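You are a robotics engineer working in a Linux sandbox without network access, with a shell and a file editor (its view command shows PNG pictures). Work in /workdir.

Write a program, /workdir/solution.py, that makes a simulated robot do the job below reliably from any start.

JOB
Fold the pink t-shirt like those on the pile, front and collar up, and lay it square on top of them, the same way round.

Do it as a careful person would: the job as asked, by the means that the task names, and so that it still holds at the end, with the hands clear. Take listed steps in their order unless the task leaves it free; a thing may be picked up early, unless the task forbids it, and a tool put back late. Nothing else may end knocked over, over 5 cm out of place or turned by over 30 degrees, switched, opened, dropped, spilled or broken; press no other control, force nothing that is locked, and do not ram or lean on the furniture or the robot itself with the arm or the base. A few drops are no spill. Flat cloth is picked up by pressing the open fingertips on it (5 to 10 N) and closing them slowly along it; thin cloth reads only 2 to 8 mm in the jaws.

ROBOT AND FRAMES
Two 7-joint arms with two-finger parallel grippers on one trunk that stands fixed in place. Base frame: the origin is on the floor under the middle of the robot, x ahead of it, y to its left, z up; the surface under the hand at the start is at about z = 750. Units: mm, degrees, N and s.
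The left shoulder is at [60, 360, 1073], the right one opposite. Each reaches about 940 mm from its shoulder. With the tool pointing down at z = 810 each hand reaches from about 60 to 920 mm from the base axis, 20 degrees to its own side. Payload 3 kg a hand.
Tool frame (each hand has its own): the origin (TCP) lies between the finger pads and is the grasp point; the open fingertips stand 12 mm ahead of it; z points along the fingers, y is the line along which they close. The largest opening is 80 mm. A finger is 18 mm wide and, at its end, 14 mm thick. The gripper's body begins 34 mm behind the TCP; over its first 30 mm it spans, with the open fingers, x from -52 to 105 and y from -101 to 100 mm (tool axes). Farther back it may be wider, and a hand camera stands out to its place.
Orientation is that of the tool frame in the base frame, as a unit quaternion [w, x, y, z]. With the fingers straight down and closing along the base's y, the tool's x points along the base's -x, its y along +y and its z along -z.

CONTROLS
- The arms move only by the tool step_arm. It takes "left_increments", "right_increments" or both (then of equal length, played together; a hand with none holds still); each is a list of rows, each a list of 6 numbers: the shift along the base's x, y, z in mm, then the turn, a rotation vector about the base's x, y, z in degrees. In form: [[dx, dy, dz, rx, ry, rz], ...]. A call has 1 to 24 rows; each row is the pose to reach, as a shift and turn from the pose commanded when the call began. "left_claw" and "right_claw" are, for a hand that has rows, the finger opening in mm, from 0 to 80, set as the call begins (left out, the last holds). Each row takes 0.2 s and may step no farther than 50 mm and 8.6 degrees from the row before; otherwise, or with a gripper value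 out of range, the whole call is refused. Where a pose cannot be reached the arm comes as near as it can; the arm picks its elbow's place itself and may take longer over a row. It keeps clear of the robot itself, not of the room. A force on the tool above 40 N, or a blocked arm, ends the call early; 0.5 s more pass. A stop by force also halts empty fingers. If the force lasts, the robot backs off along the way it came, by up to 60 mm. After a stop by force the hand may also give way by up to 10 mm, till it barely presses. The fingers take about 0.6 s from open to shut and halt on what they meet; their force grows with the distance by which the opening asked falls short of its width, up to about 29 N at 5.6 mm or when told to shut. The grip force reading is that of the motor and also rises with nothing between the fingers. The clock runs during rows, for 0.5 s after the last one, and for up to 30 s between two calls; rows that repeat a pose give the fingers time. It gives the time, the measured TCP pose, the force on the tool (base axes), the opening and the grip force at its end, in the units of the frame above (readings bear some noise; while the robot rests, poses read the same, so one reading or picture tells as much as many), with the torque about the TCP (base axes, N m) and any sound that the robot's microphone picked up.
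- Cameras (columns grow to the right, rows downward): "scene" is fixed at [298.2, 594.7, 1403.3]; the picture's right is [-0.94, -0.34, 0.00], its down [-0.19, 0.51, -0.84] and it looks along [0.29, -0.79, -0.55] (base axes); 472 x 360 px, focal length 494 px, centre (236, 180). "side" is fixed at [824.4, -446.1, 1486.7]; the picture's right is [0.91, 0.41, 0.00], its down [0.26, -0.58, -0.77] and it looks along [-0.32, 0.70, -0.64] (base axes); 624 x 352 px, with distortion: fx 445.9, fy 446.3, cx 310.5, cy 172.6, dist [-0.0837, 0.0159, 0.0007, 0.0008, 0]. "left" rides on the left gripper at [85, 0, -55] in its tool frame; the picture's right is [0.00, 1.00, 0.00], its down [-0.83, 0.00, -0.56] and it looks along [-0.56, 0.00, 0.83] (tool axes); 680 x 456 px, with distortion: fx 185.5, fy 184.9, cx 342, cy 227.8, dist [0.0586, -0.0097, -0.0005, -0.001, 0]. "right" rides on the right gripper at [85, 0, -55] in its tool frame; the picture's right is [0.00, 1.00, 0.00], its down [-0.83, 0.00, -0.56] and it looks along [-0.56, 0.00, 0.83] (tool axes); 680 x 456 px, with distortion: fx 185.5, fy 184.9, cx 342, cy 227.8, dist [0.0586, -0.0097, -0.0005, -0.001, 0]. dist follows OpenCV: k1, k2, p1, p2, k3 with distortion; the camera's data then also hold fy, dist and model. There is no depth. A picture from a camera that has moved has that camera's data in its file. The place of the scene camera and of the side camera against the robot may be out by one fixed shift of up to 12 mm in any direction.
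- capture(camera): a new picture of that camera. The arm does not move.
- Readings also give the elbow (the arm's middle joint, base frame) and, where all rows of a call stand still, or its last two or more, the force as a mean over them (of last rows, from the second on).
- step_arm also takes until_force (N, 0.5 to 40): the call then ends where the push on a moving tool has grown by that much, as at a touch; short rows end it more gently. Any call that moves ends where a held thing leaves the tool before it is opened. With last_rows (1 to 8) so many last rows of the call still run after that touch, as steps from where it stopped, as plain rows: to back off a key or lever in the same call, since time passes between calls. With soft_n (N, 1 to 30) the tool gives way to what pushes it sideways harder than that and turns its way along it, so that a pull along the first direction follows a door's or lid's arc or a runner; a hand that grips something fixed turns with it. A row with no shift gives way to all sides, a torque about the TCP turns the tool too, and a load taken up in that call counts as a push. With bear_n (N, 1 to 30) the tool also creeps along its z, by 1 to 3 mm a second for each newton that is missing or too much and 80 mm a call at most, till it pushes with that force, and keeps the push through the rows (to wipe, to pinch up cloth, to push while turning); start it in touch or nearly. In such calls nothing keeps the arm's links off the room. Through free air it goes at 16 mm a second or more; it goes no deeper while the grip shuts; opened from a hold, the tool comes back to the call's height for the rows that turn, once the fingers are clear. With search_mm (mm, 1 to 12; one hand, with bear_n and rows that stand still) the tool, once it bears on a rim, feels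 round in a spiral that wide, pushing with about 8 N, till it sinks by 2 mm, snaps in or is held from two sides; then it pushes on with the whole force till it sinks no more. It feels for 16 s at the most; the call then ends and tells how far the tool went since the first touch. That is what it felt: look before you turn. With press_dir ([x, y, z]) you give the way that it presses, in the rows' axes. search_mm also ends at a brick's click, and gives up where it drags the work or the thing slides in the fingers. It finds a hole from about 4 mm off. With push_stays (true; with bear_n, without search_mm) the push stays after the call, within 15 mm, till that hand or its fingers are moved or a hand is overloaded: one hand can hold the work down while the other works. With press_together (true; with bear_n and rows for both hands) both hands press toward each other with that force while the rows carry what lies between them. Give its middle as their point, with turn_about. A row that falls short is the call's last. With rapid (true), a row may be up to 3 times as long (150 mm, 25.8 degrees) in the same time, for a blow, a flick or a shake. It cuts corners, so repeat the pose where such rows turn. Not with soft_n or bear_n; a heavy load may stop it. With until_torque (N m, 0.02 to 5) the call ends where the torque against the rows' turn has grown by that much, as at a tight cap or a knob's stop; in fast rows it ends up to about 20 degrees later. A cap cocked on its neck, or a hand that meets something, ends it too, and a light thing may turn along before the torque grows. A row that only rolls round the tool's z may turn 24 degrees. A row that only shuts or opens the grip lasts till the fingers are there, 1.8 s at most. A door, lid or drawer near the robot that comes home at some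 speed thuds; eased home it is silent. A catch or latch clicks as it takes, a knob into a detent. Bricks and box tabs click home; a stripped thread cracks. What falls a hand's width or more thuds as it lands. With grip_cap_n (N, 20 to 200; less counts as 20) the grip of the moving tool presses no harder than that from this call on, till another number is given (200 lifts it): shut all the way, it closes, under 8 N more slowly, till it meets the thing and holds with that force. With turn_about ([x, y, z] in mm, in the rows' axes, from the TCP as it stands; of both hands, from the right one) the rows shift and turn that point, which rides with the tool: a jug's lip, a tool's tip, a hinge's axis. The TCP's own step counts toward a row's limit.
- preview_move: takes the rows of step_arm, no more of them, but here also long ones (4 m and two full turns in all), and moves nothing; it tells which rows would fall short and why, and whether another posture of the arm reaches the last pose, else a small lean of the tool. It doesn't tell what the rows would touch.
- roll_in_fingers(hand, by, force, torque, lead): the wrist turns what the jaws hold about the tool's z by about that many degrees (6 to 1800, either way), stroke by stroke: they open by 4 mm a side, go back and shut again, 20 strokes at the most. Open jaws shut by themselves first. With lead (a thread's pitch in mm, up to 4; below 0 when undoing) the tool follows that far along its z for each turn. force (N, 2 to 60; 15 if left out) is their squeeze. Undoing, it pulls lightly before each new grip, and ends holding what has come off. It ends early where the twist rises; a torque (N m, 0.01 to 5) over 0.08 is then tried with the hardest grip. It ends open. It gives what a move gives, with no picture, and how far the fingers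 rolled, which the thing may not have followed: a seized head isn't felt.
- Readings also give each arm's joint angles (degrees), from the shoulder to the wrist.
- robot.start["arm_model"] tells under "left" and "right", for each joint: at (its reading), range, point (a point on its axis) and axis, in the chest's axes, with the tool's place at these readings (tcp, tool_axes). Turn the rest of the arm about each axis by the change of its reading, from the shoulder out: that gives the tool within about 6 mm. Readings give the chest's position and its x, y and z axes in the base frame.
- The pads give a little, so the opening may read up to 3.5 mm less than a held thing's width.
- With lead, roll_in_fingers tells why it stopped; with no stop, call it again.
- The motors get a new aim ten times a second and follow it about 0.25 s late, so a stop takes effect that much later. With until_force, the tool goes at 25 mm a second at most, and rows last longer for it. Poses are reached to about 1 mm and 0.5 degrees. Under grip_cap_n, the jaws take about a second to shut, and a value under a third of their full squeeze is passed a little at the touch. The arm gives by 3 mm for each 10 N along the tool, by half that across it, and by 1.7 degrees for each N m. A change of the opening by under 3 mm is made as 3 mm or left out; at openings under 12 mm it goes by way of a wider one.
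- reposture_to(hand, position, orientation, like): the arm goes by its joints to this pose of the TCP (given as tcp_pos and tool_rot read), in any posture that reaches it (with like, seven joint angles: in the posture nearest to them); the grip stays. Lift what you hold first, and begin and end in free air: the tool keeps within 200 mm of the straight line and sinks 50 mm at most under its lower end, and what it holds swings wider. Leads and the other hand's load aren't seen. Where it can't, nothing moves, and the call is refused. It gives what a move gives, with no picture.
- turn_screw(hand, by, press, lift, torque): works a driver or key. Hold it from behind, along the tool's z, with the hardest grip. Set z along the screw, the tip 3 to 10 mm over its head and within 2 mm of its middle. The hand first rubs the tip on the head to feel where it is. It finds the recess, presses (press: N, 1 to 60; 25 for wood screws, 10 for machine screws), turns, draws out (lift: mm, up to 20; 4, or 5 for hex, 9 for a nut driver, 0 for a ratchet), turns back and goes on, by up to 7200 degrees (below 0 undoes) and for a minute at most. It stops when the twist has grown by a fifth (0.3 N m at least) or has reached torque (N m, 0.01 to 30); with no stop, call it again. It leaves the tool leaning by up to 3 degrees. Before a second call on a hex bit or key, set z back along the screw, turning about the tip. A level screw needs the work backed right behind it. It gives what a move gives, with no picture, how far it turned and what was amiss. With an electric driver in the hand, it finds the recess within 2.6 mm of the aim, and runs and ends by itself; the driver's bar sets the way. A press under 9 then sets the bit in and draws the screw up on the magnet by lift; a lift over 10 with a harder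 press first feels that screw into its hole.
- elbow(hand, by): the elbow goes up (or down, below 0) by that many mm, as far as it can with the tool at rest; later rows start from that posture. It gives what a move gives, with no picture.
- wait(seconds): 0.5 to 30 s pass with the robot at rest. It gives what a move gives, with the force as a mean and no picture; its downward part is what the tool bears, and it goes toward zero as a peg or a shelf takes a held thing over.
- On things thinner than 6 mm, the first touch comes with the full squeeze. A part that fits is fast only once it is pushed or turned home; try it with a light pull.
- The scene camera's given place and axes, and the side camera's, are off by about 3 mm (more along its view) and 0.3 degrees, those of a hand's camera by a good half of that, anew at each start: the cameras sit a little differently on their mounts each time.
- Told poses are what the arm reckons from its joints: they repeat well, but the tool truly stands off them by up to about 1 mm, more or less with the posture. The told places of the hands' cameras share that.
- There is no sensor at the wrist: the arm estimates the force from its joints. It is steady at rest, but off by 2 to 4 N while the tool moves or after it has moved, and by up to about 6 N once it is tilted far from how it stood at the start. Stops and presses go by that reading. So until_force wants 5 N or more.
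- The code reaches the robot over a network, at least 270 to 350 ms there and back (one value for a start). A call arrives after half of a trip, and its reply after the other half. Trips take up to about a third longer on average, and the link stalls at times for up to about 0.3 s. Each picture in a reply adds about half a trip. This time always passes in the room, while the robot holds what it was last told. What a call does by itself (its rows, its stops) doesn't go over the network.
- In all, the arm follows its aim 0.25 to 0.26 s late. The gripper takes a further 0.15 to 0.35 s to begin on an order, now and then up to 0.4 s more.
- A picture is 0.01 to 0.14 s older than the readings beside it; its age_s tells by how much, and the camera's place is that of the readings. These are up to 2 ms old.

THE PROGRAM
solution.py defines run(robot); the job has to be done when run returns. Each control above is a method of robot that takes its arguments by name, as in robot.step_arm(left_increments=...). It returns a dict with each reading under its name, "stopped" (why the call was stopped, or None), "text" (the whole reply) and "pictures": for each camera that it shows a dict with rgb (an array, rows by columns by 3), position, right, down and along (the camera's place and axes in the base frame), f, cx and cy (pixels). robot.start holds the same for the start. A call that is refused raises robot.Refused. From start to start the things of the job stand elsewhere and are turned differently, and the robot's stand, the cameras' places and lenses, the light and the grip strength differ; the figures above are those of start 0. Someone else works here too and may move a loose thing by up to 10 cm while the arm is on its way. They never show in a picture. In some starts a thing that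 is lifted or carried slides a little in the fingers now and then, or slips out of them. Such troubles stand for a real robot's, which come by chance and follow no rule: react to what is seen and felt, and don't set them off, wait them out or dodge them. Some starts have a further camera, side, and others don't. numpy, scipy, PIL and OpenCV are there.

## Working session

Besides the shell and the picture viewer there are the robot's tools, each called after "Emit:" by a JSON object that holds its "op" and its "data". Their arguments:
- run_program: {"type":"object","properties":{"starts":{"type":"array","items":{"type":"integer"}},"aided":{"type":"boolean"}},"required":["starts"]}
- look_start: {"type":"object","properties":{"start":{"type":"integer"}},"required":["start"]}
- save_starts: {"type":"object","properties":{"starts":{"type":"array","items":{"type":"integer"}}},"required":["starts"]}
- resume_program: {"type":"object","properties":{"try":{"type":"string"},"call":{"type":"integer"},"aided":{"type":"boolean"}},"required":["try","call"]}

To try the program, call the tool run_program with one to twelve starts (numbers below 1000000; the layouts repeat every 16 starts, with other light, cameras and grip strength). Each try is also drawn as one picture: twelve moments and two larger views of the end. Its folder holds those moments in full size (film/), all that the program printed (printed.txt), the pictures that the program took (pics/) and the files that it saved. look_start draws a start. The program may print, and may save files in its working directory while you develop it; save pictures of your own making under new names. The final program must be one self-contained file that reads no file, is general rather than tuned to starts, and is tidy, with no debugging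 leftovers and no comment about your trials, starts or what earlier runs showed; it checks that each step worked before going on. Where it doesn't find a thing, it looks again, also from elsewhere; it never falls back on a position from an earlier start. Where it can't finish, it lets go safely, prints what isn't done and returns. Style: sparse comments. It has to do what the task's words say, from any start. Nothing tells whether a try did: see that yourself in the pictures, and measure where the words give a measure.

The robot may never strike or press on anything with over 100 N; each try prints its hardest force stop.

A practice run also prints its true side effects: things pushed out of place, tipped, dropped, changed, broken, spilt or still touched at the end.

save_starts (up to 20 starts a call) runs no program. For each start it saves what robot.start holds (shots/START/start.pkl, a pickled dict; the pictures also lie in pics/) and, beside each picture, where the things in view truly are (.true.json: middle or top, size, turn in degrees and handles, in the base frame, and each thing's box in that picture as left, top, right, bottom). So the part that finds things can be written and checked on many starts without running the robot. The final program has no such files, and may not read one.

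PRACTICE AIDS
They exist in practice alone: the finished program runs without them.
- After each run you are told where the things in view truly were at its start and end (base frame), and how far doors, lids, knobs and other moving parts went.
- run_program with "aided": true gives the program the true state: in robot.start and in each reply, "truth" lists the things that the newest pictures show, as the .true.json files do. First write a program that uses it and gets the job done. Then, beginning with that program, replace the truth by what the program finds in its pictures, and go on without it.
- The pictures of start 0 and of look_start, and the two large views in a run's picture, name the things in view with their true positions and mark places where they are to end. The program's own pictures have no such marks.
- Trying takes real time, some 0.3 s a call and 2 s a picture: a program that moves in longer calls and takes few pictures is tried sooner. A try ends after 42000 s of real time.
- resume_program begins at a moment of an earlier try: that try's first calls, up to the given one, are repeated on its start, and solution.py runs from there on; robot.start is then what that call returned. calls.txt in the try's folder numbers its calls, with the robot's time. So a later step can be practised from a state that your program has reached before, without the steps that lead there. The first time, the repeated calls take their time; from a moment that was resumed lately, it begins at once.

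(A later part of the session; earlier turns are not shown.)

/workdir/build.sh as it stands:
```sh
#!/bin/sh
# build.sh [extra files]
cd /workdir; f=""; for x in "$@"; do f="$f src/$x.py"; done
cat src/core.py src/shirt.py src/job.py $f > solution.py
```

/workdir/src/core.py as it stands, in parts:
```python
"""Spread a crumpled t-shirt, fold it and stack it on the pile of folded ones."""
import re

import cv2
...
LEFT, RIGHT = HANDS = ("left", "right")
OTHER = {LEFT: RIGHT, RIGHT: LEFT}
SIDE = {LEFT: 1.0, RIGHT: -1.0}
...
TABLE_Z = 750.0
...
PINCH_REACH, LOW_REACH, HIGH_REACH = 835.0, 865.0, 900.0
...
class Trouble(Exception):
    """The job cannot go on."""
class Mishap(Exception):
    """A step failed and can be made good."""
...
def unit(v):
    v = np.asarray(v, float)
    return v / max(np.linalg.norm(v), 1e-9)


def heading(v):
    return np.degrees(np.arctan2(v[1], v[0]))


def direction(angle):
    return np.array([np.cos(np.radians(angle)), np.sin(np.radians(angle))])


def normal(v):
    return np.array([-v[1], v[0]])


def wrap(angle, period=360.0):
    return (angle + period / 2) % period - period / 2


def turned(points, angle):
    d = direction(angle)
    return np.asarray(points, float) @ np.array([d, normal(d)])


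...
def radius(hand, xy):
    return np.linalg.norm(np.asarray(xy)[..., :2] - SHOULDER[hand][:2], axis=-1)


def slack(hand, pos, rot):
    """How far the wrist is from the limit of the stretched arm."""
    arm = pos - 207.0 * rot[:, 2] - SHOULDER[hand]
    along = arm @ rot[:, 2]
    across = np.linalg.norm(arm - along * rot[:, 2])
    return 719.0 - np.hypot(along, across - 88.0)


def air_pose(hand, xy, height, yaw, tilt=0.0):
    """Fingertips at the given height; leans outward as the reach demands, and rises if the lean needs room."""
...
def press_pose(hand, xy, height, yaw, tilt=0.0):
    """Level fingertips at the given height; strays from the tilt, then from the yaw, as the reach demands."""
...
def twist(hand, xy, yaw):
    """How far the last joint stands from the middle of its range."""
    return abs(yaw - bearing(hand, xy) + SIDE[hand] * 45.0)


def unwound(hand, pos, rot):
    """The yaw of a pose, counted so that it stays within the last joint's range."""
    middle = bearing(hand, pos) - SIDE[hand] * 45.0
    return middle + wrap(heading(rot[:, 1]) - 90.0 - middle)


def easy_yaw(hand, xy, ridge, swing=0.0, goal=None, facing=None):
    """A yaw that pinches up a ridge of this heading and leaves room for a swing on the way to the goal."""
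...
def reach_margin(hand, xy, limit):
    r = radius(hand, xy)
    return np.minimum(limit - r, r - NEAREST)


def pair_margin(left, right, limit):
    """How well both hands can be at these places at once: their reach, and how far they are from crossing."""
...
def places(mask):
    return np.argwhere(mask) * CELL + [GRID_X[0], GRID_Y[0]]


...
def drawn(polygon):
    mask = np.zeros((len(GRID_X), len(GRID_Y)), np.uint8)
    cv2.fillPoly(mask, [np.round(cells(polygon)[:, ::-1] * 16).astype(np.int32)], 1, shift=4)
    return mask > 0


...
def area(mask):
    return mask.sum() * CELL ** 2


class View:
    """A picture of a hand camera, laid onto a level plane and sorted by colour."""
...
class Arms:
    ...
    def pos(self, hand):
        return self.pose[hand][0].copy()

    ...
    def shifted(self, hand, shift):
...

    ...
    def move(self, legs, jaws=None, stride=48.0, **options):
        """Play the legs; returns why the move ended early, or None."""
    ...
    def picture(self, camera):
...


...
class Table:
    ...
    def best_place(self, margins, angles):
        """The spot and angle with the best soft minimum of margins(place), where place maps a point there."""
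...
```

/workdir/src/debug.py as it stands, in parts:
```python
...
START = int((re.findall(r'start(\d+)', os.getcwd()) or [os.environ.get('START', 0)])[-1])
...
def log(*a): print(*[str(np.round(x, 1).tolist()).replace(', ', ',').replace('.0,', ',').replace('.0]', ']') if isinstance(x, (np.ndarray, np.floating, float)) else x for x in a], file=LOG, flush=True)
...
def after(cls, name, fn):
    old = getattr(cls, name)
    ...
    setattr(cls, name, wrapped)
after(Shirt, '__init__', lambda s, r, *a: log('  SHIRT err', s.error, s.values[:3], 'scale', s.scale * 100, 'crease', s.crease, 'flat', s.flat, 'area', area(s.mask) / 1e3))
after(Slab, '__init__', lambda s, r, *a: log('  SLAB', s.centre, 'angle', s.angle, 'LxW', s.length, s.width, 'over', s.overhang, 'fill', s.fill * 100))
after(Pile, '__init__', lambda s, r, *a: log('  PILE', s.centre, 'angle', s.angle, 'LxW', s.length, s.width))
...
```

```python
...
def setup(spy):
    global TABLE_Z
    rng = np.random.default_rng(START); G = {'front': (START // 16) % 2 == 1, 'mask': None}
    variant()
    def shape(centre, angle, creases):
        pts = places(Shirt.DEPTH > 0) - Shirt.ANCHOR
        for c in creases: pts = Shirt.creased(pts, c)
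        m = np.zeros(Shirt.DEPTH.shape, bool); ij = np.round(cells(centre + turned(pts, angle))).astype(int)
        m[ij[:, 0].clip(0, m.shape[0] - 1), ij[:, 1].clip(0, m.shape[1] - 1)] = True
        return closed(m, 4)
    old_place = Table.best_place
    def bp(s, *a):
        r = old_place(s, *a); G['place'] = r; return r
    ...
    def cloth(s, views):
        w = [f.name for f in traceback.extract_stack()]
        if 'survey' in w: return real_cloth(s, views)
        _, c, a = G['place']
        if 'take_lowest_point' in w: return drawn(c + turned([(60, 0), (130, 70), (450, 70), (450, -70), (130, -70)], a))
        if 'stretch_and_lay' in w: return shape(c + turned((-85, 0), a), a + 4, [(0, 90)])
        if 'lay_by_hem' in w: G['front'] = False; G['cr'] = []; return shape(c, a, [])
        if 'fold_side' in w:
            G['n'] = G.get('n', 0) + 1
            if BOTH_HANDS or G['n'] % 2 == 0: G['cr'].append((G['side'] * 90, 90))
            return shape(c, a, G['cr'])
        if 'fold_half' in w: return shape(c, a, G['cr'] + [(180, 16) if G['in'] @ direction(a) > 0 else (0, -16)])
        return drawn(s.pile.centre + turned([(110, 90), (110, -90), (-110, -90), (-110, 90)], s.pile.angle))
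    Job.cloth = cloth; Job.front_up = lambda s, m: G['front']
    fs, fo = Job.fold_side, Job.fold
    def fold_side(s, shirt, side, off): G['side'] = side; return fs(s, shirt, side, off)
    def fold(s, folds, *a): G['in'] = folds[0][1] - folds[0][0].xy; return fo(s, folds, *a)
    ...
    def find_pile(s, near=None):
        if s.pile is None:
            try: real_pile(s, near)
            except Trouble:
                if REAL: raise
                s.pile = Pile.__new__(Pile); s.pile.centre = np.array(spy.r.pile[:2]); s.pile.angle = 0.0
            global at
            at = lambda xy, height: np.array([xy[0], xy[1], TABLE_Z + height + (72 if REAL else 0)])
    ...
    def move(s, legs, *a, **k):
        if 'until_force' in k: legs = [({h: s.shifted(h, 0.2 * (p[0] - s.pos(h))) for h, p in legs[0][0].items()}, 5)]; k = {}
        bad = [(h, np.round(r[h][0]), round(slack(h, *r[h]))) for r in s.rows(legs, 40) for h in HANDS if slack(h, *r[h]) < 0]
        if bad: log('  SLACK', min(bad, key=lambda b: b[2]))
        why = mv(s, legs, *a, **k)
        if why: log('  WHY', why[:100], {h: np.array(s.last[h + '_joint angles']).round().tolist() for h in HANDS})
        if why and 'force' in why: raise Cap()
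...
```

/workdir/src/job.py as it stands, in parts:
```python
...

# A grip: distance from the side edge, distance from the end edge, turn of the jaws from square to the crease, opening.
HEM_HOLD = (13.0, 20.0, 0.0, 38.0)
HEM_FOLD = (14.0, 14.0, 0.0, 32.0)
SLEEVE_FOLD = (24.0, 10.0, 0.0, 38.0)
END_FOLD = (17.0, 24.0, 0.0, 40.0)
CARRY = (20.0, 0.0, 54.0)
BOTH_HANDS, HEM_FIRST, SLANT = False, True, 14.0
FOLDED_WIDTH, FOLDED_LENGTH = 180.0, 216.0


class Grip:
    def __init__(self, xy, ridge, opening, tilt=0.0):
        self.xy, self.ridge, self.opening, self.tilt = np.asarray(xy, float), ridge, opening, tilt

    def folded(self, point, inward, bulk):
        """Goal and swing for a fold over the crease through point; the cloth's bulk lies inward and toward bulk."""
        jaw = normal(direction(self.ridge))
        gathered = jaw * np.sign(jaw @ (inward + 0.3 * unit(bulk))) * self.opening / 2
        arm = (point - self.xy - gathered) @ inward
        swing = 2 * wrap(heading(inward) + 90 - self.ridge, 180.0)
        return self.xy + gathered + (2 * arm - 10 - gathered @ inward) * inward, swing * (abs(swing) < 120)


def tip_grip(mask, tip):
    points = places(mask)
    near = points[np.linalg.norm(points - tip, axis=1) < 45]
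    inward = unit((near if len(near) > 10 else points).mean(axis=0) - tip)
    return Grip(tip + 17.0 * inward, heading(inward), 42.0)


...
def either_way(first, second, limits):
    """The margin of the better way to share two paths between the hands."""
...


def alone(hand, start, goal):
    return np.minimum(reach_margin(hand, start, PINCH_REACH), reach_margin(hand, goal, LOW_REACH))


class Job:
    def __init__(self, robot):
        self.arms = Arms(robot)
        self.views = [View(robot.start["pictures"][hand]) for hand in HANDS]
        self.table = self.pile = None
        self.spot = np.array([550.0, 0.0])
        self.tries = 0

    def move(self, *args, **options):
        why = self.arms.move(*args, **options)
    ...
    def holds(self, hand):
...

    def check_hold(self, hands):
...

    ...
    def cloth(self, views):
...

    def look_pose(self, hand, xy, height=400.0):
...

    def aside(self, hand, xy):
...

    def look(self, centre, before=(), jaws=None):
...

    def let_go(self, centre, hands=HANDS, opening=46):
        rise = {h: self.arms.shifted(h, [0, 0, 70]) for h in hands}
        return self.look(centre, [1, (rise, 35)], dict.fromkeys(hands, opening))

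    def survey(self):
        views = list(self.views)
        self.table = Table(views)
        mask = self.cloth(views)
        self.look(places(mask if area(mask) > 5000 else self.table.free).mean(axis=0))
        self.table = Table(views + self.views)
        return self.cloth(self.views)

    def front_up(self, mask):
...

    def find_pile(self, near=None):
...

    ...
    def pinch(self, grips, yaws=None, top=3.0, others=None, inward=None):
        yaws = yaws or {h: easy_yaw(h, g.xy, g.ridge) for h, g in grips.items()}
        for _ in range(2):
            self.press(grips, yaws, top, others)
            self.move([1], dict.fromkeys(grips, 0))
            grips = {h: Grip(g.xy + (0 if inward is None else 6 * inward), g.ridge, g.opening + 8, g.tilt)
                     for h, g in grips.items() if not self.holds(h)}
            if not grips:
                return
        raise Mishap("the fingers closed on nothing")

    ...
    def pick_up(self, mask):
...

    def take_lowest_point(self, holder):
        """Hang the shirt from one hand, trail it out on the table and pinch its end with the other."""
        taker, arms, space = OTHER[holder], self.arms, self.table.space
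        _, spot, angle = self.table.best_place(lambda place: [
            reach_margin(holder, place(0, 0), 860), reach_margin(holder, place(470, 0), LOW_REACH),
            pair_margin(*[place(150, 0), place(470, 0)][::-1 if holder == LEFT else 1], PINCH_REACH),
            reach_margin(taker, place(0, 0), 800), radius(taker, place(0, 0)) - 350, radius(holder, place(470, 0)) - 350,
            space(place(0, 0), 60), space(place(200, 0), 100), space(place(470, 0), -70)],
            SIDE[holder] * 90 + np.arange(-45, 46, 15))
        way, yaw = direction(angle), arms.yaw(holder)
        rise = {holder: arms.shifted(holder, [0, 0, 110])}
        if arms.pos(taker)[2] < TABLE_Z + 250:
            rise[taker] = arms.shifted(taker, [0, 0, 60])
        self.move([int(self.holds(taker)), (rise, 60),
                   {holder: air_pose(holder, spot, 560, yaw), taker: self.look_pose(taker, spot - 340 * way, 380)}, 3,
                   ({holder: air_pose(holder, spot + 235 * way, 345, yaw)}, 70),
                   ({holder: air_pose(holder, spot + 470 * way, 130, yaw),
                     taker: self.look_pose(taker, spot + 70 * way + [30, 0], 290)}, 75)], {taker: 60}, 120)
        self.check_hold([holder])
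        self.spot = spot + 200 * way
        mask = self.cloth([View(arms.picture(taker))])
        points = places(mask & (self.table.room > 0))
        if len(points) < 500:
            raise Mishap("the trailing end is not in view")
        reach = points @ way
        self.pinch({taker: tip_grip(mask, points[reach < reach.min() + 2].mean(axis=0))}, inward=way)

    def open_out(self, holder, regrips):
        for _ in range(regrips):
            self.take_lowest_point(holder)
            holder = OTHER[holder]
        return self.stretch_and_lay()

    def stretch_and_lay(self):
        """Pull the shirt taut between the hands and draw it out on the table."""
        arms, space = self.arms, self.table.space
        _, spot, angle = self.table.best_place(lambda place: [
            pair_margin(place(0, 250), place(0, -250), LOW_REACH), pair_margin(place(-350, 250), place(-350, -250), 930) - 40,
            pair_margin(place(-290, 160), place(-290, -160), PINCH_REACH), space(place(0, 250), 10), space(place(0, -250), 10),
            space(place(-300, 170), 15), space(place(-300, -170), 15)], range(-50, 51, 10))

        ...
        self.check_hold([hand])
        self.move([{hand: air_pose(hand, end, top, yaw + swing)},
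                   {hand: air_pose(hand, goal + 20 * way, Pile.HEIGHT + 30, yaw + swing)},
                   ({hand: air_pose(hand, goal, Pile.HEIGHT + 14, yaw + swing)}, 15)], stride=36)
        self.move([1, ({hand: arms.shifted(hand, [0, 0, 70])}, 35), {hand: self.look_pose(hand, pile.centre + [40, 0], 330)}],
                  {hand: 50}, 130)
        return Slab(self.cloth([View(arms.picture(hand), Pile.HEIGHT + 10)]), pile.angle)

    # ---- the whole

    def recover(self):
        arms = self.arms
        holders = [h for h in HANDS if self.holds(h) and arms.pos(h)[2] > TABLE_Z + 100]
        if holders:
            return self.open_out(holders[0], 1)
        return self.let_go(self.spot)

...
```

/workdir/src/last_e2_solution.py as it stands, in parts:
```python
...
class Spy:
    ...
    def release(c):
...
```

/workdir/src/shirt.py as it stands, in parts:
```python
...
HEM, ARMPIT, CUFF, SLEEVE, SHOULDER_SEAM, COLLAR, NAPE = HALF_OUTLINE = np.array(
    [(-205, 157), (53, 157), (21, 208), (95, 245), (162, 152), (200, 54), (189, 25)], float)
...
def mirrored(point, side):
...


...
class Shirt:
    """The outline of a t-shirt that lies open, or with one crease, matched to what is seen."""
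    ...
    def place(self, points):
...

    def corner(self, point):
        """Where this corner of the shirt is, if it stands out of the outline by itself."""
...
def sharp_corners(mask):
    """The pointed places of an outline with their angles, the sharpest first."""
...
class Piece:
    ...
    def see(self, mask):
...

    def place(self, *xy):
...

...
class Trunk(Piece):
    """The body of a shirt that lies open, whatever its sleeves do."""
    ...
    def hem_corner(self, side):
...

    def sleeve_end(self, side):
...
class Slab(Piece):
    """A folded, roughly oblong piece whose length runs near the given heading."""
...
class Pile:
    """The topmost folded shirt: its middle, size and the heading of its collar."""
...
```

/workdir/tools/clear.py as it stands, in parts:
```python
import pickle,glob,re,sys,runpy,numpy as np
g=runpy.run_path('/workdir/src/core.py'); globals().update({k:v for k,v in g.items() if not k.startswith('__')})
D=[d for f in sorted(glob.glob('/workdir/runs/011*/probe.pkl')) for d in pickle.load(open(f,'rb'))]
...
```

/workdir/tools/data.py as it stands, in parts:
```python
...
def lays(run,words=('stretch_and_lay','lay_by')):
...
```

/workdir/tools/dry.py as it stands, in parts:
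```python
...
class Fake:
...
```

```bash
cd /workdir && python3 - <<'E'
s=open('src/job.py').read()

a=s.index('# A grip:'); b=s.index('def tip_grip')
s=s[:a]+'''# A grip: distance from the side edge, distance from the end edge, turn of the jaws from square to the crease, opening.
HEM_HOLD = (13.0, 20.0, 0.0, 38.0)
SHOULDER_HOLD = (140.0, 18.0, 0.0, 38.0)
HEM_FOLD = (14.0, 14.0, 0.0, 34.0)
SLEEVE_FOLD = (22.0, 0.0, 0.0, 38.0)
END_FOLD = (13.0, 22.0, 0.0, 42.0)
CARRY = (20.0, 0.0, 54.0)
BOTH_HANDS, HEM_FIRST, TAPER, FINISH, QUICK, SWEEP = False, False, 10.0, "shoulders", True, 55.0


class Grip:
    def __init__(self, xy, ridge, opening, tilt=0.0):
        self.xy, self.ridge, self.opening, self.tilt = np.asarray(xy, float), ridge, opening, tilt

    def folded(self, point, inward):
        """This grip, its goal and its swing for a fold over the crease through point."""
        swing = 2 * wrap(heading(inward) + 90 - self.ridge, 180.0)
        return self, self.xy + 2 * ((point - self.xy) @ inward) * inward, swing * (abs(swing) < 120)


'''+s[b:]

s=s.replace('''def alone(hand, start, goal):''','''def alone(hand, start, goal):''')
s=s.replace('''        self.tries = 0
''','''        self.tries = 0
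        self.lays = []
''')

a=s.index('    def let_go('); b=s.index('    def survey(')
s=s[:a]+'''    def release(self, hands, sweep):
        """Legs that open the fingers, stroke the pinched edge flat on the way to the sweep's poses, and rise."""
        ends = sweep or {h: self.arms.pose[h] for h in hands}
        return [1, *[(sweep, 20)] * bool(sweep), ({h: (pos + [0, 0, 70], rot) for h, (pos, rot) in ends.items()}, 35)]

    def let_go(self, centre, hands=HANDS, opening=46, sweep=None):
        return self.look(centre, self.release(hands, sweep), dict.fromkeys(hands, opening))

'''+s[b:]

s=s.replace('''            self.move([1], dict.fromkeys(grips, 0))
''','''            wiggle = [{h: self.arms.shifted(h, [*(mm * direction(g.ridge)), 0]) for h, g in grips.items()} for mm in (0.8, 0)]
            self.move(3 * wiggle if QUICK else [1], dict.fromkeys(grips, 0))
''')

a=s.index('    def take_lowest_point('); b=s.index('    # ---- the whole')
s=s[:a]+'''    def take_lowest_point(self, holder):
        """Hang the shirt from one hand, trail it out on the table and pinch its end with the other."""
        taker, arms, space = OTHER[holder], self.arms, self.table.space
        _, spot, angle = self.table.best_place(lambda place: [
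            reach_margin(holder, place(0, 0), 860), reach_margin(holder, place(600, 0), LOW_REACH),
            pair_margin(*[place(330, 0), place(600, 0)][::-1 if holder == LEFT else 1], PINCH_REACH),
            reach_margin(taker, place(100, 0), 800), radius(taker, place(100, 0)) - 350, radius(holder, place(600, 0)) - 350,
            space(place(0, 0), 60), space(place(150, 0), 100), space(place(340, 0), 80), space(place(600, 0), -190)],
            SIDE[holder] * 90 + np.arange(-45, 46, 15))
        way, end = direction(angle), spot + 600 * direction(angle)
        yaw = easy_yaw(holder, end, angle, facing=spot)
        rise = {holder: arms.shifted(holder, [0, 0, 110])}
        if arms.pos(taker)[2] < TABLE_Z + 250:
            rise[taker] = arms.shifted(taker, [0, 0, 60])
        trail = [({holder: air_pose(holder, spot + ahead * way, height, yaw)}, 62) for ahead, height in ((60, 495), (300, 395))]
        self.move([int(self.holds(taker)), (rise, 60),
                   {holder: air_pose(holder, spot, 560, yaw), taker: self.look_pose(taker, spot - 320 * way, 380)}, 3, *trail,
                   ({holder: air_pose(holder, end, 130, yaw),
                     taker: self.look_pose(taker, spot + 170 * way + [30, 0], 290)}, 75)], {taker: 60}, 120)
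        self.check_hold([holder])
        self.spot = spot + 300 * way
        mask = self.cloth([View(arms.picture(taker))])
        points = places(mask & (self.table.room > 0))
        if len(points) < 500:
            raise Mishap("the trailing end is not in view")
        reach = points @ way
        ends = [(tip @ way + 0.7 * pointed, tip) for tip, pointed in sharp_corners(mask) if space(tip) > 0]
        ends.append((reach.min() + 100, points[reach < reach.min() + 2].mean(axis=0)))
        grip = tip_grip(mask, min(ends, key=lambda option: option[0])[1])
        if np.linalg.norm(grip.xy - end) < 270:
            grip.ridge, grip.tilt = angle + np.clip(wrap(grip.ridge - angle), -25, 25), 12.0
        self.pinch({taker: grip}, {taker: easy_yaw(taker, grip.xy, grip.ridge, facing=end)}, inward=way)

    def open_out(self, holder, regrips):
        self.lays = []
        for _ in range(regrips):
            self.take_lowest_point(holder)
            holder = OTHER[holder]
        return self.stretch_and_lay()

    def stretch_and_lay(self):
        """Pull the shirt taut between the hands and draw it out on the table."""
        arms, space = self.arms, self.table.space

        def site(span, depth):
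            return self.table.best_place(lambda place: [
                pair_margin(place(0, span / 2), place(0, -span / 2), LOW_REACH),
                pair_margin(place(-depth - 50, span / 2), place(-depth - 50, -span / 2), 930) - 40,
                pair_margin(place(-290, 160), place(-290, -160), PINCH_REACH),
                *[space(place(x, side * y), 12) for x, y in ((0, 250), (-depth, 170)) for side in (1, -1)]],
                range(-50, 51, 10))[1:]

        def abreast(ahead, span, height):
            return {h: air_pose(h, spot + turned((ahead, SIDE[h] * span / 2), angle), height, angle - SIDE[h] * 80)
                    for h in HANDS}

        spot, angle = site(500, 300)
        span = min(np.linalg.norm(arms.pos(LEFT) - arms.pos(RIGHT)) - 20, 420)
        rise = {h: arms.shifted(h, [0, 0, 60]) for h in HANDS}
        self.move([(rise, 60), abreast(-350, span, 390)], stride=85)
        self.check_hold(HANDS)
        arms.move([(abreast(-350, 560, 390), 6)], until_force=5.5)
        self.check_hold(HANDS)
        span, legs = np.linalg.norm(arms.pos(LEFT) - arms.pos(RIGHT)) - 14, []
        if span < 390:
            span -= 28
            spot, angle = site(span, 400)
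            legs = [abreast(-450, span, 450), 2, abreast(-440, span, 415)]
        self.move([*legs, abreast(-20, span, 50), abreast(0, span - 14, 16)], stride=58)
        self.lays.append("corners")
        return self.let_go(spot + turned((-150 - 40 * bool(legs), 0), angle))

    def folding_margins(self, place):
        margins = [self.table.space(place(*mirrored(point, side)), needed) for side in (1, -1)
                   for point, needed in ((HEM, 5), (CUFF, 0), (SLEEVE, 0), (SHOULDER_SEAM, -10), (COLLAR, -20))]
        limits = (PINCH_REACH, LOW_REACH)
        for side in (1, -1):
            paths = [place(85, side * 222), place(85, -side * 60)], [place(-190, side * 143), place(-190, 0)]
            if BOTH_HANDS:
                margins.append(either_way(*paths, limits))
            else:
                margins += [np.maximum(*[alone(hand, *path) for hand in HANDS]) for path in paths]
        return margins + [either_way(*[[place(-180, y), place(170, y)] for y in (72, -72)], (PINCH_REACH - 15, LOW_REACH))]

    def lay_out(self, grips, held, inward, flip):
        """Lift the shirt by its hem or shoulders, which lie at held along its length, and draw it out on the table."""
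        arms, lead, hang = self.arms, np.sign(held), 200 + abs(held)
        across = grips[LEFT].xy - grips[RIGHT].xy
        side, half = np.sign(normal(inward) @ across) * (lead if flip else -lead), np.linalg.norm(across) / 2 + 2
        _, centre, angle = self.table.best_place(lambda place: self.folding_margins(place) + [
            pair_margin(place(held, side * half), place(held, -side * half), LOW_REACH),
            pair_margin(place(-lead * 235, side * half), place(-lead * 235, -side * half), HIGH_REACH) + 15],
            np.arange(-80, 81, 5) + (0 if side > 0 else 180))
        swing = wrap(angle + side * 90 - heading(across))
        yaws = {h: easy_yaw(h, g.xy, g.ridge, swing, centre, grips[OTHER[h]].xy) for h, g in grips.items()}
        self.pinch(grips, yaws, inward=inward)

        def abreast(ahead, height):
            return {h: air_pose(h, centre + turned((lead * ahead, SIDE[h] * side * half), angle), height, yaws[h] + swing)
                    for h in HANDS}

        start = next((x for x in range(-275, -150, 10) if all(slack(h, *p) > 5 for h, p in abreast(x, hang).items())), -150)
        rise = {h: arms.shifted(h, [*(30 * inward), 70]) for h in HANDS}
        self.move([(rise, 45), abreast(start, hang + 30), 3], stride=70)
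        self.check_hold(HANDS)
        self.move([abreast(start + 10, hang - 5), abreast(abs(held) - 40, 26), (abreast(abs(held), 10), 25)], stride=52)
        self.lays.append("shoulders" if held > 0 else "hem")
        return self.let_go(centre, opening=26, sweep=abreast(abs(held) + SWEEP, 8) if flip else None)

    def share(self, points):
        """Two points by the hand that takes each, if both are known and within reach."""
        if any(point is None for point in points):
            return None
        left, right = max((points, points[::-1]), key=lambda pair: pair_margin(*pair, PINCH_REACH + 15))
        if pair_margin(left, right, PINCH_REACH + 15) < -5 or min(self.table.space(left), self.table.space(right)) < -8:
            return None
        return {LEFT: left, RIGHT: right}

    def lay_by_hem(self, corners, middle, flip):
        from_side, from_end, _, opening = HEM_HOLD
        across = unit(corners[LEFT] - corners[RIGHT])
        inward = np.sign(normal(across) @ (middle - corners[LEFT])) * normal(across)
        grips = {h: Grip(corners[h] - SIDE[h] * from_side * across + from_end * inward, heading(across), opening) for h in HANDS}
        return self.lay_out(grips, -180.0, inward, flip)

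    def shoulders(self, trunk):
        across, from_end = SHOULDER_HOLD[:2]
        return self.share([trunk.place(trunk.end(1, y) - from_end, y) for y in (across, -across)])

    def spread(self, shirt, trunk):
        """One step toward a shirt that lies open and face down."""
        mask, front = shirt.mask, self.front_up(shirt.mask)
        if area(mask) < 5.5e4 or len(self.lays) > 5:
            return self.open_out(self.pick_up(mask), 2)
        hem, sleeves = ([shirt.corner(mirrored(point, side)) if shirt.error < 10 else None for side in (1, -1)]
                        for point in (HEM, SLEEVE))
        hem, sleeves = self.share(hem), self.share(sleeves)
        shoulders = self.shoulders(trunk) if trunk.error < 6.5 and trunk.scale.min() > 0.8 else None
        if hem and not 255 < np.linalg.norm(hem[LEFT] - hem[RIGHT]) < 345:
            hem = None
        if shoulders and not (hem and (front or self.lays[-1:] == ["shoulders"])):
            grips = {h: Grip(xy, trunk.angle + 90, SHOULDER_HOLD[3]) for h, xy in shoulders.items()}
            return self.lay_out(grips, 150.0, -direction(trunk.angle), front)
        if hem:
            return self.lay_by_hem(hem, shirt.edge.mean(axis=0), front or area(mask) < 1.1e5)
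        pair = (None if SAME_SIDE else sleeves) or self.neighbours(mask) or sleeves
        if pair:
            self.pinch({h: tip_grip(mask, pair[h]) for h in HANDS})
            return self.stretch_and_lay()
        return self.open_out(self.pick_up(mask), 2)

    def neighbours(self, mask):
        """The sharpest two free corners that are about as far apart as the ends of a hem or a side."""
        found = sharp_corners(mask)
        rated = [(pointed + 30 * sum(np.linalg.norm(tip - other) < 130 for other, _ in found), tip) for tip, pointed in found]
        pairs = sorted(itertools.combinations(rated, 2), key=lambda pair: pair[0][0] + pair[1][0])
        shared = (self.share([a, b]) for (_, a), (_, b) in pairs if 235 < np.linalg.norm(a - b) < 410)
        return next(filter(None, shared), None)

    def ready(self, trunk):
        patience = len(self.lays) > 4
        if trunk.error > 4.6 + 1.5 * patience or trunk.scale.min() < 0.91 - 0.04 * patience or self.front_up(trunk.mask):
            return False
        if FINISH == "shoulders" and "shoulders" not in self.lays and self.shoulders(trunk):
            return False
        return min(self.folding_margins(trunk.place)) > -35

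    def stroke_sleeves(self, trunk):
        ends = self.share([trunk.place(85, side * 200) for side in (1, -1)])
        if ends:
            out = {h: unit(ends[h] - ends[OTHER[h]]) for h in HANDS}
            yaws = {h: easy_yaw(h, ends[h], heading(out[h]), facing=ends[OTHER[h]]) for h in HANDS}
            legs = [{h: press_pose(h, ends[h] + ahead * out[h], height, yaws[h]) for h in HANDS}
                    for ahead, height in ((-90, 90), (-90, 25), (-85, 6), (60, 4), (65, 70))]
            trunk.see(self.look(trunk.centre, [legs[0], (legs[1], 60), (legs[2], 12), (legs[3], 25), (legs[4], 40)],
                                dict.fromkeys(HANDS, 24)))

    # ---- folding

    def fold(self, folds, top, land, arch, centre):
        """Carry one or two gripped corners over to their goals; a fold is a grip, a goal and the jaws' swing."""
        plans = []
        for hands in ([HANDS, HANDS[::-1]] if len(folds) == 2 else [[LEFT], [RIGHT]]):
            grips, goals, yaws, paths = {}, {}, {}, {}
            for hand, (grip, goal, swing), (other, _, _) in zip(hands, folds, folds[::-1]):
                grips[hand], goals[hand] = grip, goal
                yaws[hand] = easy_yaw(hand, grip.xy, grip.ridge, swing, goal, None if other is grip else other.xy)
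                yaw = unwound(hand, grip.xy, press_pose(hand, grip.xy, top, yaws[hand], grip.tilt)[1])
                crest = 14 + arch * np.linalg.norm(goal - grip.xy) / 2
                paths[hand] = [air_pose(hand, grip.xy + (goal - grip.xy) * (1 - np.cos(np.pi * s)) / 2,
                                        top + s * (land - top) + crest * np.sin(np.pi * s) ** 0.7,
                                        yaw + s * (yaws[hand] + swing - yaw), grip.tilt)
                               for s in np.arange(0.125, 1.01, 0.125).clip(max=0.9999)]
                paths[hand].append(air_pose(hand, goal + SWEEP * unit(goal - grip.xy), land, yaws[hand] + swing, grip.tilt))
            margin = alone(hand, grip.xy, goal) if other is grip else min(
                pair_margin(grips[LEFT].xy, grips[RIGHT].xy, PINCH_REACH), pair_margin(goals[LEFT], goals[RIGHT], LOW_REACH))
            plans.append((margin, grips, yaws, [{h: paths[h][i] for h in hands} for i in range(9)]))
        _, grips, yaws, legs = max(plans, key=lambda plan: plan[0])
        idle = {h: self.look_pose(h, centre + [-60, SIDE[h] * 400]) for h in HANDS if h not in grips}
        self.pinch(grips, yaws, top, idle, unit(folds[0][1] - folds[0][0].xy))
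        self.move(legs[:-1])
        self.check_hold(grips)
        return self.let_go(centre, list(grips), 26, legs[-1])

    def side_fold(self, trunk, side, offset, corner):
        along = direction(trunk.angle)
        inward = -side * normal(along)
        if corner is HEM:
            from_side, from_end, turn, opening = HEM_FOLD
            grip = Grip(trunk.hem_corner(side) + from_side * inward + from_end * along, trunk.angle - side * turn, opening)
            return grip.folded(trunk.place(0, side * (offset - TAPER)), inward)
        from_side, _, turn, opening = SLEEVE_FOLD
        grip = Grip(trunk.place(*trunk.sleeve_end(side)) + from_side * inward, trunk.angle + side * turn, opening)
        return grip.folded(trunk.place(0, side * offset), inward)

    def fold_side(self, trunk, side, offset, land):
        for step in [[HEM, SLEEVE]] if BOTH_HANDS else [[HEM], [SLEEVE]][::1 if HEM_FIRST else -1]:
            if len(step) == 1 and step[0] is HEM and side * trunk.side(side, -150, 60) < offset + 8:
                continue
            trunk.see(self.fold([self.side_fold(trunk, side, offset, part) for part in step], 3.0, land, 0.5, trunk.centre))

    def fold_sides(self, trunk):
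        first = min((1, -1), key=lambda side: side * trunk.sleeve_end(side)[1])
        self.fold_side(trunk, first, (self.pile.width + 10) / 2, 13.0)
        self.fold_side(trunk, -first, (self.pile.width + 10) / 2, 18.0)
        return Slab(trunk.mask, trunk.angle)

    def fold_half(self, strip):
        """Fold the hem over toward the collar; the packet's length runs from the crease to the collar."""
        from_side, from_end, _, opening = END_FOLD
        crease = strip.end(1, span=70) - self.pile.length - 12
        folds = []
        for side in (1, -1):
            across = side * max(side * strip.side(side, 25 - strip.length / 2) - from_side, 66)
            grip = Grip(strip.place(strip.end(-1, across - 8 * side) + from_end, across), strip.angle + 90, opening, 16.0)
            folds.append(grip.folded(strip.place(crease, 0), direction(strip.angle)))
        return Slab(self.fold(folds, 7.0, 28.0, 0.4, strip.place(crease + 100, 0)), strip.angle)

    # ---- stacking

    def stack(self, packet, face_up, level):
        """Lift the packet by its crease and draw it onto the pile, collar first."""
        arms, pile, (from_end, turn, opening) = self.arms, self.pile, CARRY
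        ahead, way = direction(packet.angle), direction(pile.angle)
        grip = Grip(packet.place(packet.end(-1) + from_end, 0), packet.angle + 90 + turn, opening)
        goal = pile.centre + (22 - packet.length / 2) * way
        hand = min(HANDS, key=lambda h: max(radius(h, goal), radius(h, grip.xy)))
        veer = wrap(pile.angle - packet.angle + (0 if face_up else 180))

        def strain(plan):
            yaw, swing = plan
            return abs(swing) / 20 + max(twist(hand, grip.xy, yaw), twist(hand, goal, yaw + swing))

        yaw, swing = min(((wrap(grip.ridge, 180.0) + a, veer + b) for a in (-180, 0, 180) for b in (-360, 0, 360)), key=strain)
        self.pinch({hand: grip}, {hand: yaw}, level + 9.0, self.aside(OTHER[hand], grip.xy), ahead)
        hang = packet.length - 25
        top = Pile.HEIGHT + hang + 20
        start, end = grip.xy + 0.7 * hang * ahead, goal + (hang + 40) * way
        self.move([({hand: air_pose(hand, grip.xy + 15 * ahead, level + 50, yaw)}, 25), ({hand: air_pose(hand, start, top + 20, yaw)}, 45)]
                  + [({hand: air_pose(hand, start + s * (end - start), top + 20, yaw + s * swing)}, 45)
                     for s in np.arange(1, 11) / 10 if s == 1 or abs(swing) > 30] + [3], stride=60)
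        self.check_hold([hand])
        self.move([{hand: air_pose(hand, end, top - 10, yaw + swing)},
                   {hand: air_pose(hand, goal + 30 * way, Pile.HEIGHT + 28, yaw + swing)},
                   ({hand: air_pose(hand, goal, Pile.HEIGHT + 14, yaw + swing)}, 15)], stride=36)
        self.check_hold([hand])
        sweep = {hand: air_pose(hand, goal - PILE_SWEEP * way, Pile.HEIGHT + 20, yaw + swing)} if PILE_SWEEP else None
        self.move([*self.release([hand], sweep), {hand: self.look_pose(hand, pile.centre + [60, 0], 330)}], {hand: 44}, 130)
        return Slab(self.cloth([View(arms.picture(hand), Pile.HEIGHT + 10)]), pile.angle)

    def askew(self, packet):
        """How far the packet's corners are from where they would be if it lay square on the pile."""
        turn = np.radians(abs(wrap(packet.angle - self.pile.angle)))
        return np.abs(turned(packet.centre - self.pile.centre, -self.pile.angle)).max() + turn * packet.length / 2

'''+s[b:]

a=s.index('    def recover(')
s=s[:a]+'''    def recover(self, again):
        arms = self.arms
        holders = [h for h in HANDS if self.holds(h) and arms.pos(h)[2] > TABLE_Z + 100]
        if holders and not again:
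            return self.open_out(holders[0], 1)
        return self.let_go(self.spot)

    def work(self):
        mask, mishaps = self.survey(), 0
        self.find_pile()
        for _ in range(20):
            try:
                if mask is None:
                    mask = self.recover(mishaps > 1)
                if area(mask) < 8000:
                    raise Trouble("the shirt is not in view")
                shirt = Shirt(mask)
                trunk, mishaps = Trunk(shirt), 0
                if not self.ready(trunk):
                    mask = self.spread(shirt, trunk)
                    continue
                self.stroke_sleeves(trunk) if FINISH == "stroke" else None
                packet = self.fold_half(self.fold_sides(trunk))
                self.find_pile(self.pile.centre)
                packet = self.stack(packet, False, 0.0)
                if self.askew(packet) > 12:
                    self.stack(packet, True, Pile.HEIGHT)
                return
            except Mishap as mishap:
                self.note(mishap)
                mask, mishaps = None, mishaps + 1
        raise Trouble("the shirt would not fold")

    def note(self, mishap):
        print("Starting again:", mishap)


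def run(robot):
    try:
        Job(robot).work()
    except Trouble as trouble:
        print("Not done:", trouble)
'''
s=s.replace('True, 55.0\n','True, 55.0\nSAME_SIDE, PILE_SWEEP = False, 40.0\n')
open('src/job.py','w').write(s)
c=open('src/core.py').read().replace('import re\n','import itertools\nimport re\n'); open('src/core.py','w').write(c)
d=open('src/debug.py').read()
d=d.replace(", 'crease', s.crease, 'flat', s.flat,",", 'crease', s.crease,").replace("after(Slab,","after(Trunk, '__init__', lambda s, r, *a: log('  TRUNK err', s.error, s.centre, s.angle, 'scale', s.scale * 100))\nafter(Slab,")
open('src/debug.py','w').write(d)
E
cat tools/margins.py
```

```text
import sys,runpy,numpy as np
sys.path.insert(0,'/workdir/tools')
from dry import Fake
src=''.join(open('/workdir/src/%s.py'%n).read() for n in('core','shirt','job')); exec(src)
for n in map(int,sys.argv[1:]):
    j=Job(Fake(n)); j.survey()
    for side in (1,-1):
      f=lambda place: j.folding_margins(place)+[pair_margin(place(-178, side * 145), place(-178, -side * 145), LOW_REACH), pair_margin(place(235, side * 145), place(235, -side * 145), HIGH_REACH) + 15]
      for rng in (np.arange(-80,-44,5),np.arange(-40,0,5),np.arange(0,41,5),np.arange(45,81,5)):
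        s,c,a=j.table.best_place(f,rng+(0 if side>0 else 180))
        m=np.array([float(np.ravel(x)[0]) for x in f(lambda *xy: c[None]+turned(xy,a))])
        print(n,side,round(s),c,a,'space',m[:10].round().astype(int),'sides',m[10:12].round(),'half',m[12].round(),'lay',m[13:].round())
```

```bash
cd /workdir && cat > src/var1.py <<'E'

def variant():
    global HEM_HOLD, SHOULDER_HOLD, HEM_FOLD, SLEEVE_FOLD, END_FOLD, CARRY, BOTH_HANDS, HEM_FIRST, TAPER, FINISH, QUICK, SAME_SIDE, PILE_SWEEP
    k = [0, 1, 2, 5, 6, 9, 12, 13, 15, 7, 10, 11, 3, 14, 4, 8].index(START % 16) % 12
    FINISH = 'fold shoulders stroke shoulders shoulders fold stroke shoulders stroke shoulders fold shoulders'.split()[k]
    BOTH_HANDS = k in (9, 10)
    HEM_FIRST = k in (2, 4, 7)
    QUICK = k % 4 != 3
    SAME_SIDE = k in (4, 6, 11)
    TAPER = [10.0, 22.0][(k // 2) % 2]
    SHOULDER_HOLD = ({3: 110.0, 7: 160.0, 11: 160.0}.get(k, 140.0), 18.0, 0.0, 38.0)
    HEM_FOLD = [(14, 14, 0, 34), (12, 12, 45, 40), (20, 14, 0, 38)][k % 3]
    SLEEVE_FOLD = [(22, 0, 0, 38), (16, 0, 0, 38), (22, 0, 0, 38), (17, 0, 85, 42)][(k + k // 4) % 4]
    END_FOLD = [(13, 22, 0, 42), (13, 14, 0, 44), (18, 28, 0, 48)][(k + 2 * (k // 3)) % 3]
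    CARRY = [(20, 0, 54), (10, 0, 44), (14, 90, 50), (20, 0, 54), (14, 0, 70), (10, 0, 44)][k % 6]
    PILE_SWEEP = [40.0, 0.0][(k // 3) % 2]
    log('VARIANT', FINISH, 'both', BOTH_HANDS, 'hemfirst', HEM_FIRST, 'quick', QUICK, 'same', SAME_SIDE, TAPER, SHOULDER_HOLD[0], HEM_FOLD, SLEEVE_FOLD, END_FOLD, CARRY, PILE_SWEEP)
E
cat > src/real1.py <<'E'

def setup(spy):
    variant(); spy.cap = 250
    def peek(w, opening, prev):
        if w.startswith('stack') and prev.startswith('stack'): return ['scene'] + (opening[:1] or ['left'])
        if opening and w.startswith('look<let_go') and prev.startswith('fold<fold_half'): return opening[:1]
        return []
    spy.peek = peek
E
python3 - <<'E'
s=open('/workdir/src/ghost.py').read()
s=s.replace("drawn(c + turned([(60, 0), (130, 70), (450, 70), (450, -70), (130, -70)], a))","drawn(c + turned([(TAIL, 0), (TAIL + 70, 70), (590, 70), (590, -70), (TAIL + 70, -70)], a))")
s=s.replace("    variant()\n","    variant(); TAIL = [150, 400, 250][START % 3]\n")
s=s.replace("if 'lay_by_hem' in w: G['front'] = False; G['cr'] = []; return shape(c, a, [])","if 'lay_out' in w or 'stroke_sleeves' in w: G['front'] = False; G['cr'] = []; return shape(c, a, [])")
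s=s.replace("if 'stretch_and_lay' in w: return shape(c + turned((-85, 0), a), a + 4, [(0, 90)])","if 'stretch_and_lay' in w: return shape(c + turned((-85, 0), a), a + 4, [(0, 90)])")
s=s.replace("def fold_side(s, shirt, side, off): G['side'] = side; return fs(s, shirt, side, off)","def fold_side(s, shirt, side, *a): G['side'] = side; return fs(s, shirt, side, *a)")
s=s.replace("return drawn(s.pile.centre + turned([(110, 90), (110, -90), (-110, -90), (-110, 90)], s.pile.angle))","return drawn(s.pile.centre + [15, 5] + turned([(110, 90), (110, -90), (-110, -90), (-110, 90)], s.pile.angle))")
s=s.replace("s.pile.angle = 0.0","s.pile.angle = 0.0; s.pile.width, s.pile.length = 174, 210")
s=s.replace("0.2 * (p[0] - s.pos(h))","(0.2 if START % 2 else 0.01) * (p[0] - s.pos(h))")
open('/workdir/src/ghost.py','w').write(s)
E
cat > tools/margins.py <<'E'
import sys,runpy,numpy as np
sys.path.insert(0,'/workdir/tools')
from dry import Fake
src=''.join(open('/workdir/src/%s.py'%n).read() for n in('core','shirt','job')); exec(src)
for n in map(int,sys.argv[1:]):
    j=Job(Fake(n)); j.survey()
    for side in (1,-1):
        f=lambda place: j.folding_margins(place)+[pair_margin(place(-178, side * 145), place(-178, -side * 145), LOW_REACH), pair_margin(place(235, side * 145), place(235, -side * 145), HIGH_REACH) + 15]
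        s,c,a=j.table.best_place(f,np.arange(-80,81,5)+(0 if side>0 else 180))
        m=np.array([float(np.ravel(x)[0]) for x in f(lambda *xy: c[None]+turned(xy,a))])
        print(n,side,round(s),c,a,'space',m[:10].min().round(),'sides',m[10:-3].round(),'half',m[-3].round(),'lay',m[-2:].round())
E
python3 tools/margins.py 0 1 2 5 6 7 9 10 13 15 4 8; ./build.sh debug var1 ghost; python3 tools/dry.py 0 | cut -c1-150 | tail -75
```

```text
0 1 43 [640.   0.] 0 space 61.0 sides [ 78. 199.  78. 199.] half 62.0 lay [166.  72.]
0 -1 26 [600.   0.] 180 space 51.0 sides [185.  51. 185.  51.] half 45.0 lay [116.  98.]
1 1 13 [670.   0.] 0 space 27.0 sides [ 53. 183.  53. 183.] half 34.0 lay [188.  43.]
1 -1 1 [620.  30.] 175 space 15.0 sides [199.  28. 215.  39.] half 26.0 lay [ 89. 102.]
2 1 32 [ 610. -220.] 20 space 55.0 sides [165. 121. 128.  89.] half 39.0 lay [124.  90.]
2 -1 35 [ 570. -190.] 200 space 67.0 sides [165.  91. 169.  96.] half 42.0 lay [132.  67.]
5 1 16 [ 620. -270.] 25 space 40.0 sides [199.  66. 100.  98.] half 22.0 lay [92. 79.]
5 -1 15 [ 580. -220.] 205 space 29.0 sides [157.  77. 174. 113.] half 30.0 lay [118. 104.]
6 1 26 [ 640. -170.] 20 space 36.0 sides [111. 147.  99. 130.] half 44.0 lay [137.  54.]
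6 -1 25 [ 590. -150.] 200 space 43.0 sides [201.  65. 197.  59.] half 45.0 lay [106.  84.]
7 1 42 [ 610. -180.] 15 space 67.0 sides [125. 171. 145.  99.] half 49.0 lay [126.  94.]
7 -1 40 [ 580. -160.] 200 space 87.0 sides [187.  76. 185.  72.] half 46.0 lay [118.  74.]
9 1 19 [ 650. -210.] 25 space 40.0 sides [143. 119.  74. 134.] half 30.0 lay [110.  43.]
9 -1 22 [ 600. -190.] 205 space 46.0 sides [186.  53. 205.  81.] half 33.0 lay [ 94. 118.]
10 1 47 [ 600. -190.] 15 space 78.0 sides [139. 168. 155.  86.] half 50.0 lay [116. 105.]
10 -1 40 [ 580. -160.] 200 space 86.0 sides [187.  76. 185.  72.] half 46.0 lay [118.  74.]
13 1 6 [ 660. -140.] 15 space 17.0 sides [ 61. 176.  95. 160.] half 25.0 lay [157.  39.]
13 -1 5 [ 620. -140.] 200 space 27.0 sides [232.  33. 228.  28.] half 24.0 lay [ 75. 114.]
15 1 0 [ 670. -200.] 25 space 12.0 sides [121. 142.  54. 155.] half 18.0 lay [114.  22.]
15 -1 2 [ 620. -170.] 205 space 18.0 sides [213.  30. 228.  53.] half 26.0 lay [ 71. 126.]
4 1 8 [650. 270.] -30 space 38.0 sides [ 58. 135. 167.  83.] half 14.0 lay [74. 45.]
4 -1 -17 [640. 290.] 140 space 4.0 sides [126. 114. 159.  13.] half -9.0 lay [52. 21.]
8 1 31 [620. 210.] -20 space 45.0 sides [119. 101. 151. 124.] half 40.0 lay [127.  79.]
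8 -1 11 [600. 250.] 150 space 32.0 sides [150. 122. 162.  55.] half 16.0 lay [95. 76.]
VARIANT fold both False hemfirst False quick True same False 10.0 140.0 (14, 14, 0, 34) (22, 0, 0, 38) (13, 22, 0, 42) (20, 0, 54) 40.0
#1 look<survey t=1.2 +1.2 2r 0s l [615,227,1162] f[0,0,0] g80.0 j3=3 | r [615,-133,1162] f[0,0,0] g80.0 j3=1 
#3 cap right [[549,24,753],[607,46,752],[627,-25,751],[574,160,751]] neck [652,69,752] open 0.22 top 815.0
#4 find_pile<find_pile t=3.7 +2.5 3r 0s r [590,-426,1092] f[0,0,0] g80.0 j3=1 
#5 cap right [[549,24,753],[607,46,752],[627,-25,751],[574,160,751]] neck [652,69,752] open 0.22 top 815.0
Traceback (most recent call last):
  File "/workdir/solution.py", line 1155, in run
    try: Job(robot).work(); end = 'done'
         ~~~~~~~~~~~~~~~^^
  File "/workdir/solution.py", line 1067, in work
    shirt = Shirt(mask)
  File "/workdir/solution.py", line 1144, in wrapped
    r = old(self, *a, **k); fn(self, r, *a); return r
                            ~~^^^^^^^^^^^^^
  File "/workdir/solution.py", line 1146, in <lambda>
    after(Shirt, '__init__', lambda s, r, *a: log('  SHIRT err', s.error, s.values[:3], 'scale', s.scale * 100, 'crease', s.crease, 'area', area(s.mas
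                                                                          ^^^^^^^^
AttributeError: 'Shirt' object has no attribute 'values'

crash
crash 4 1
```

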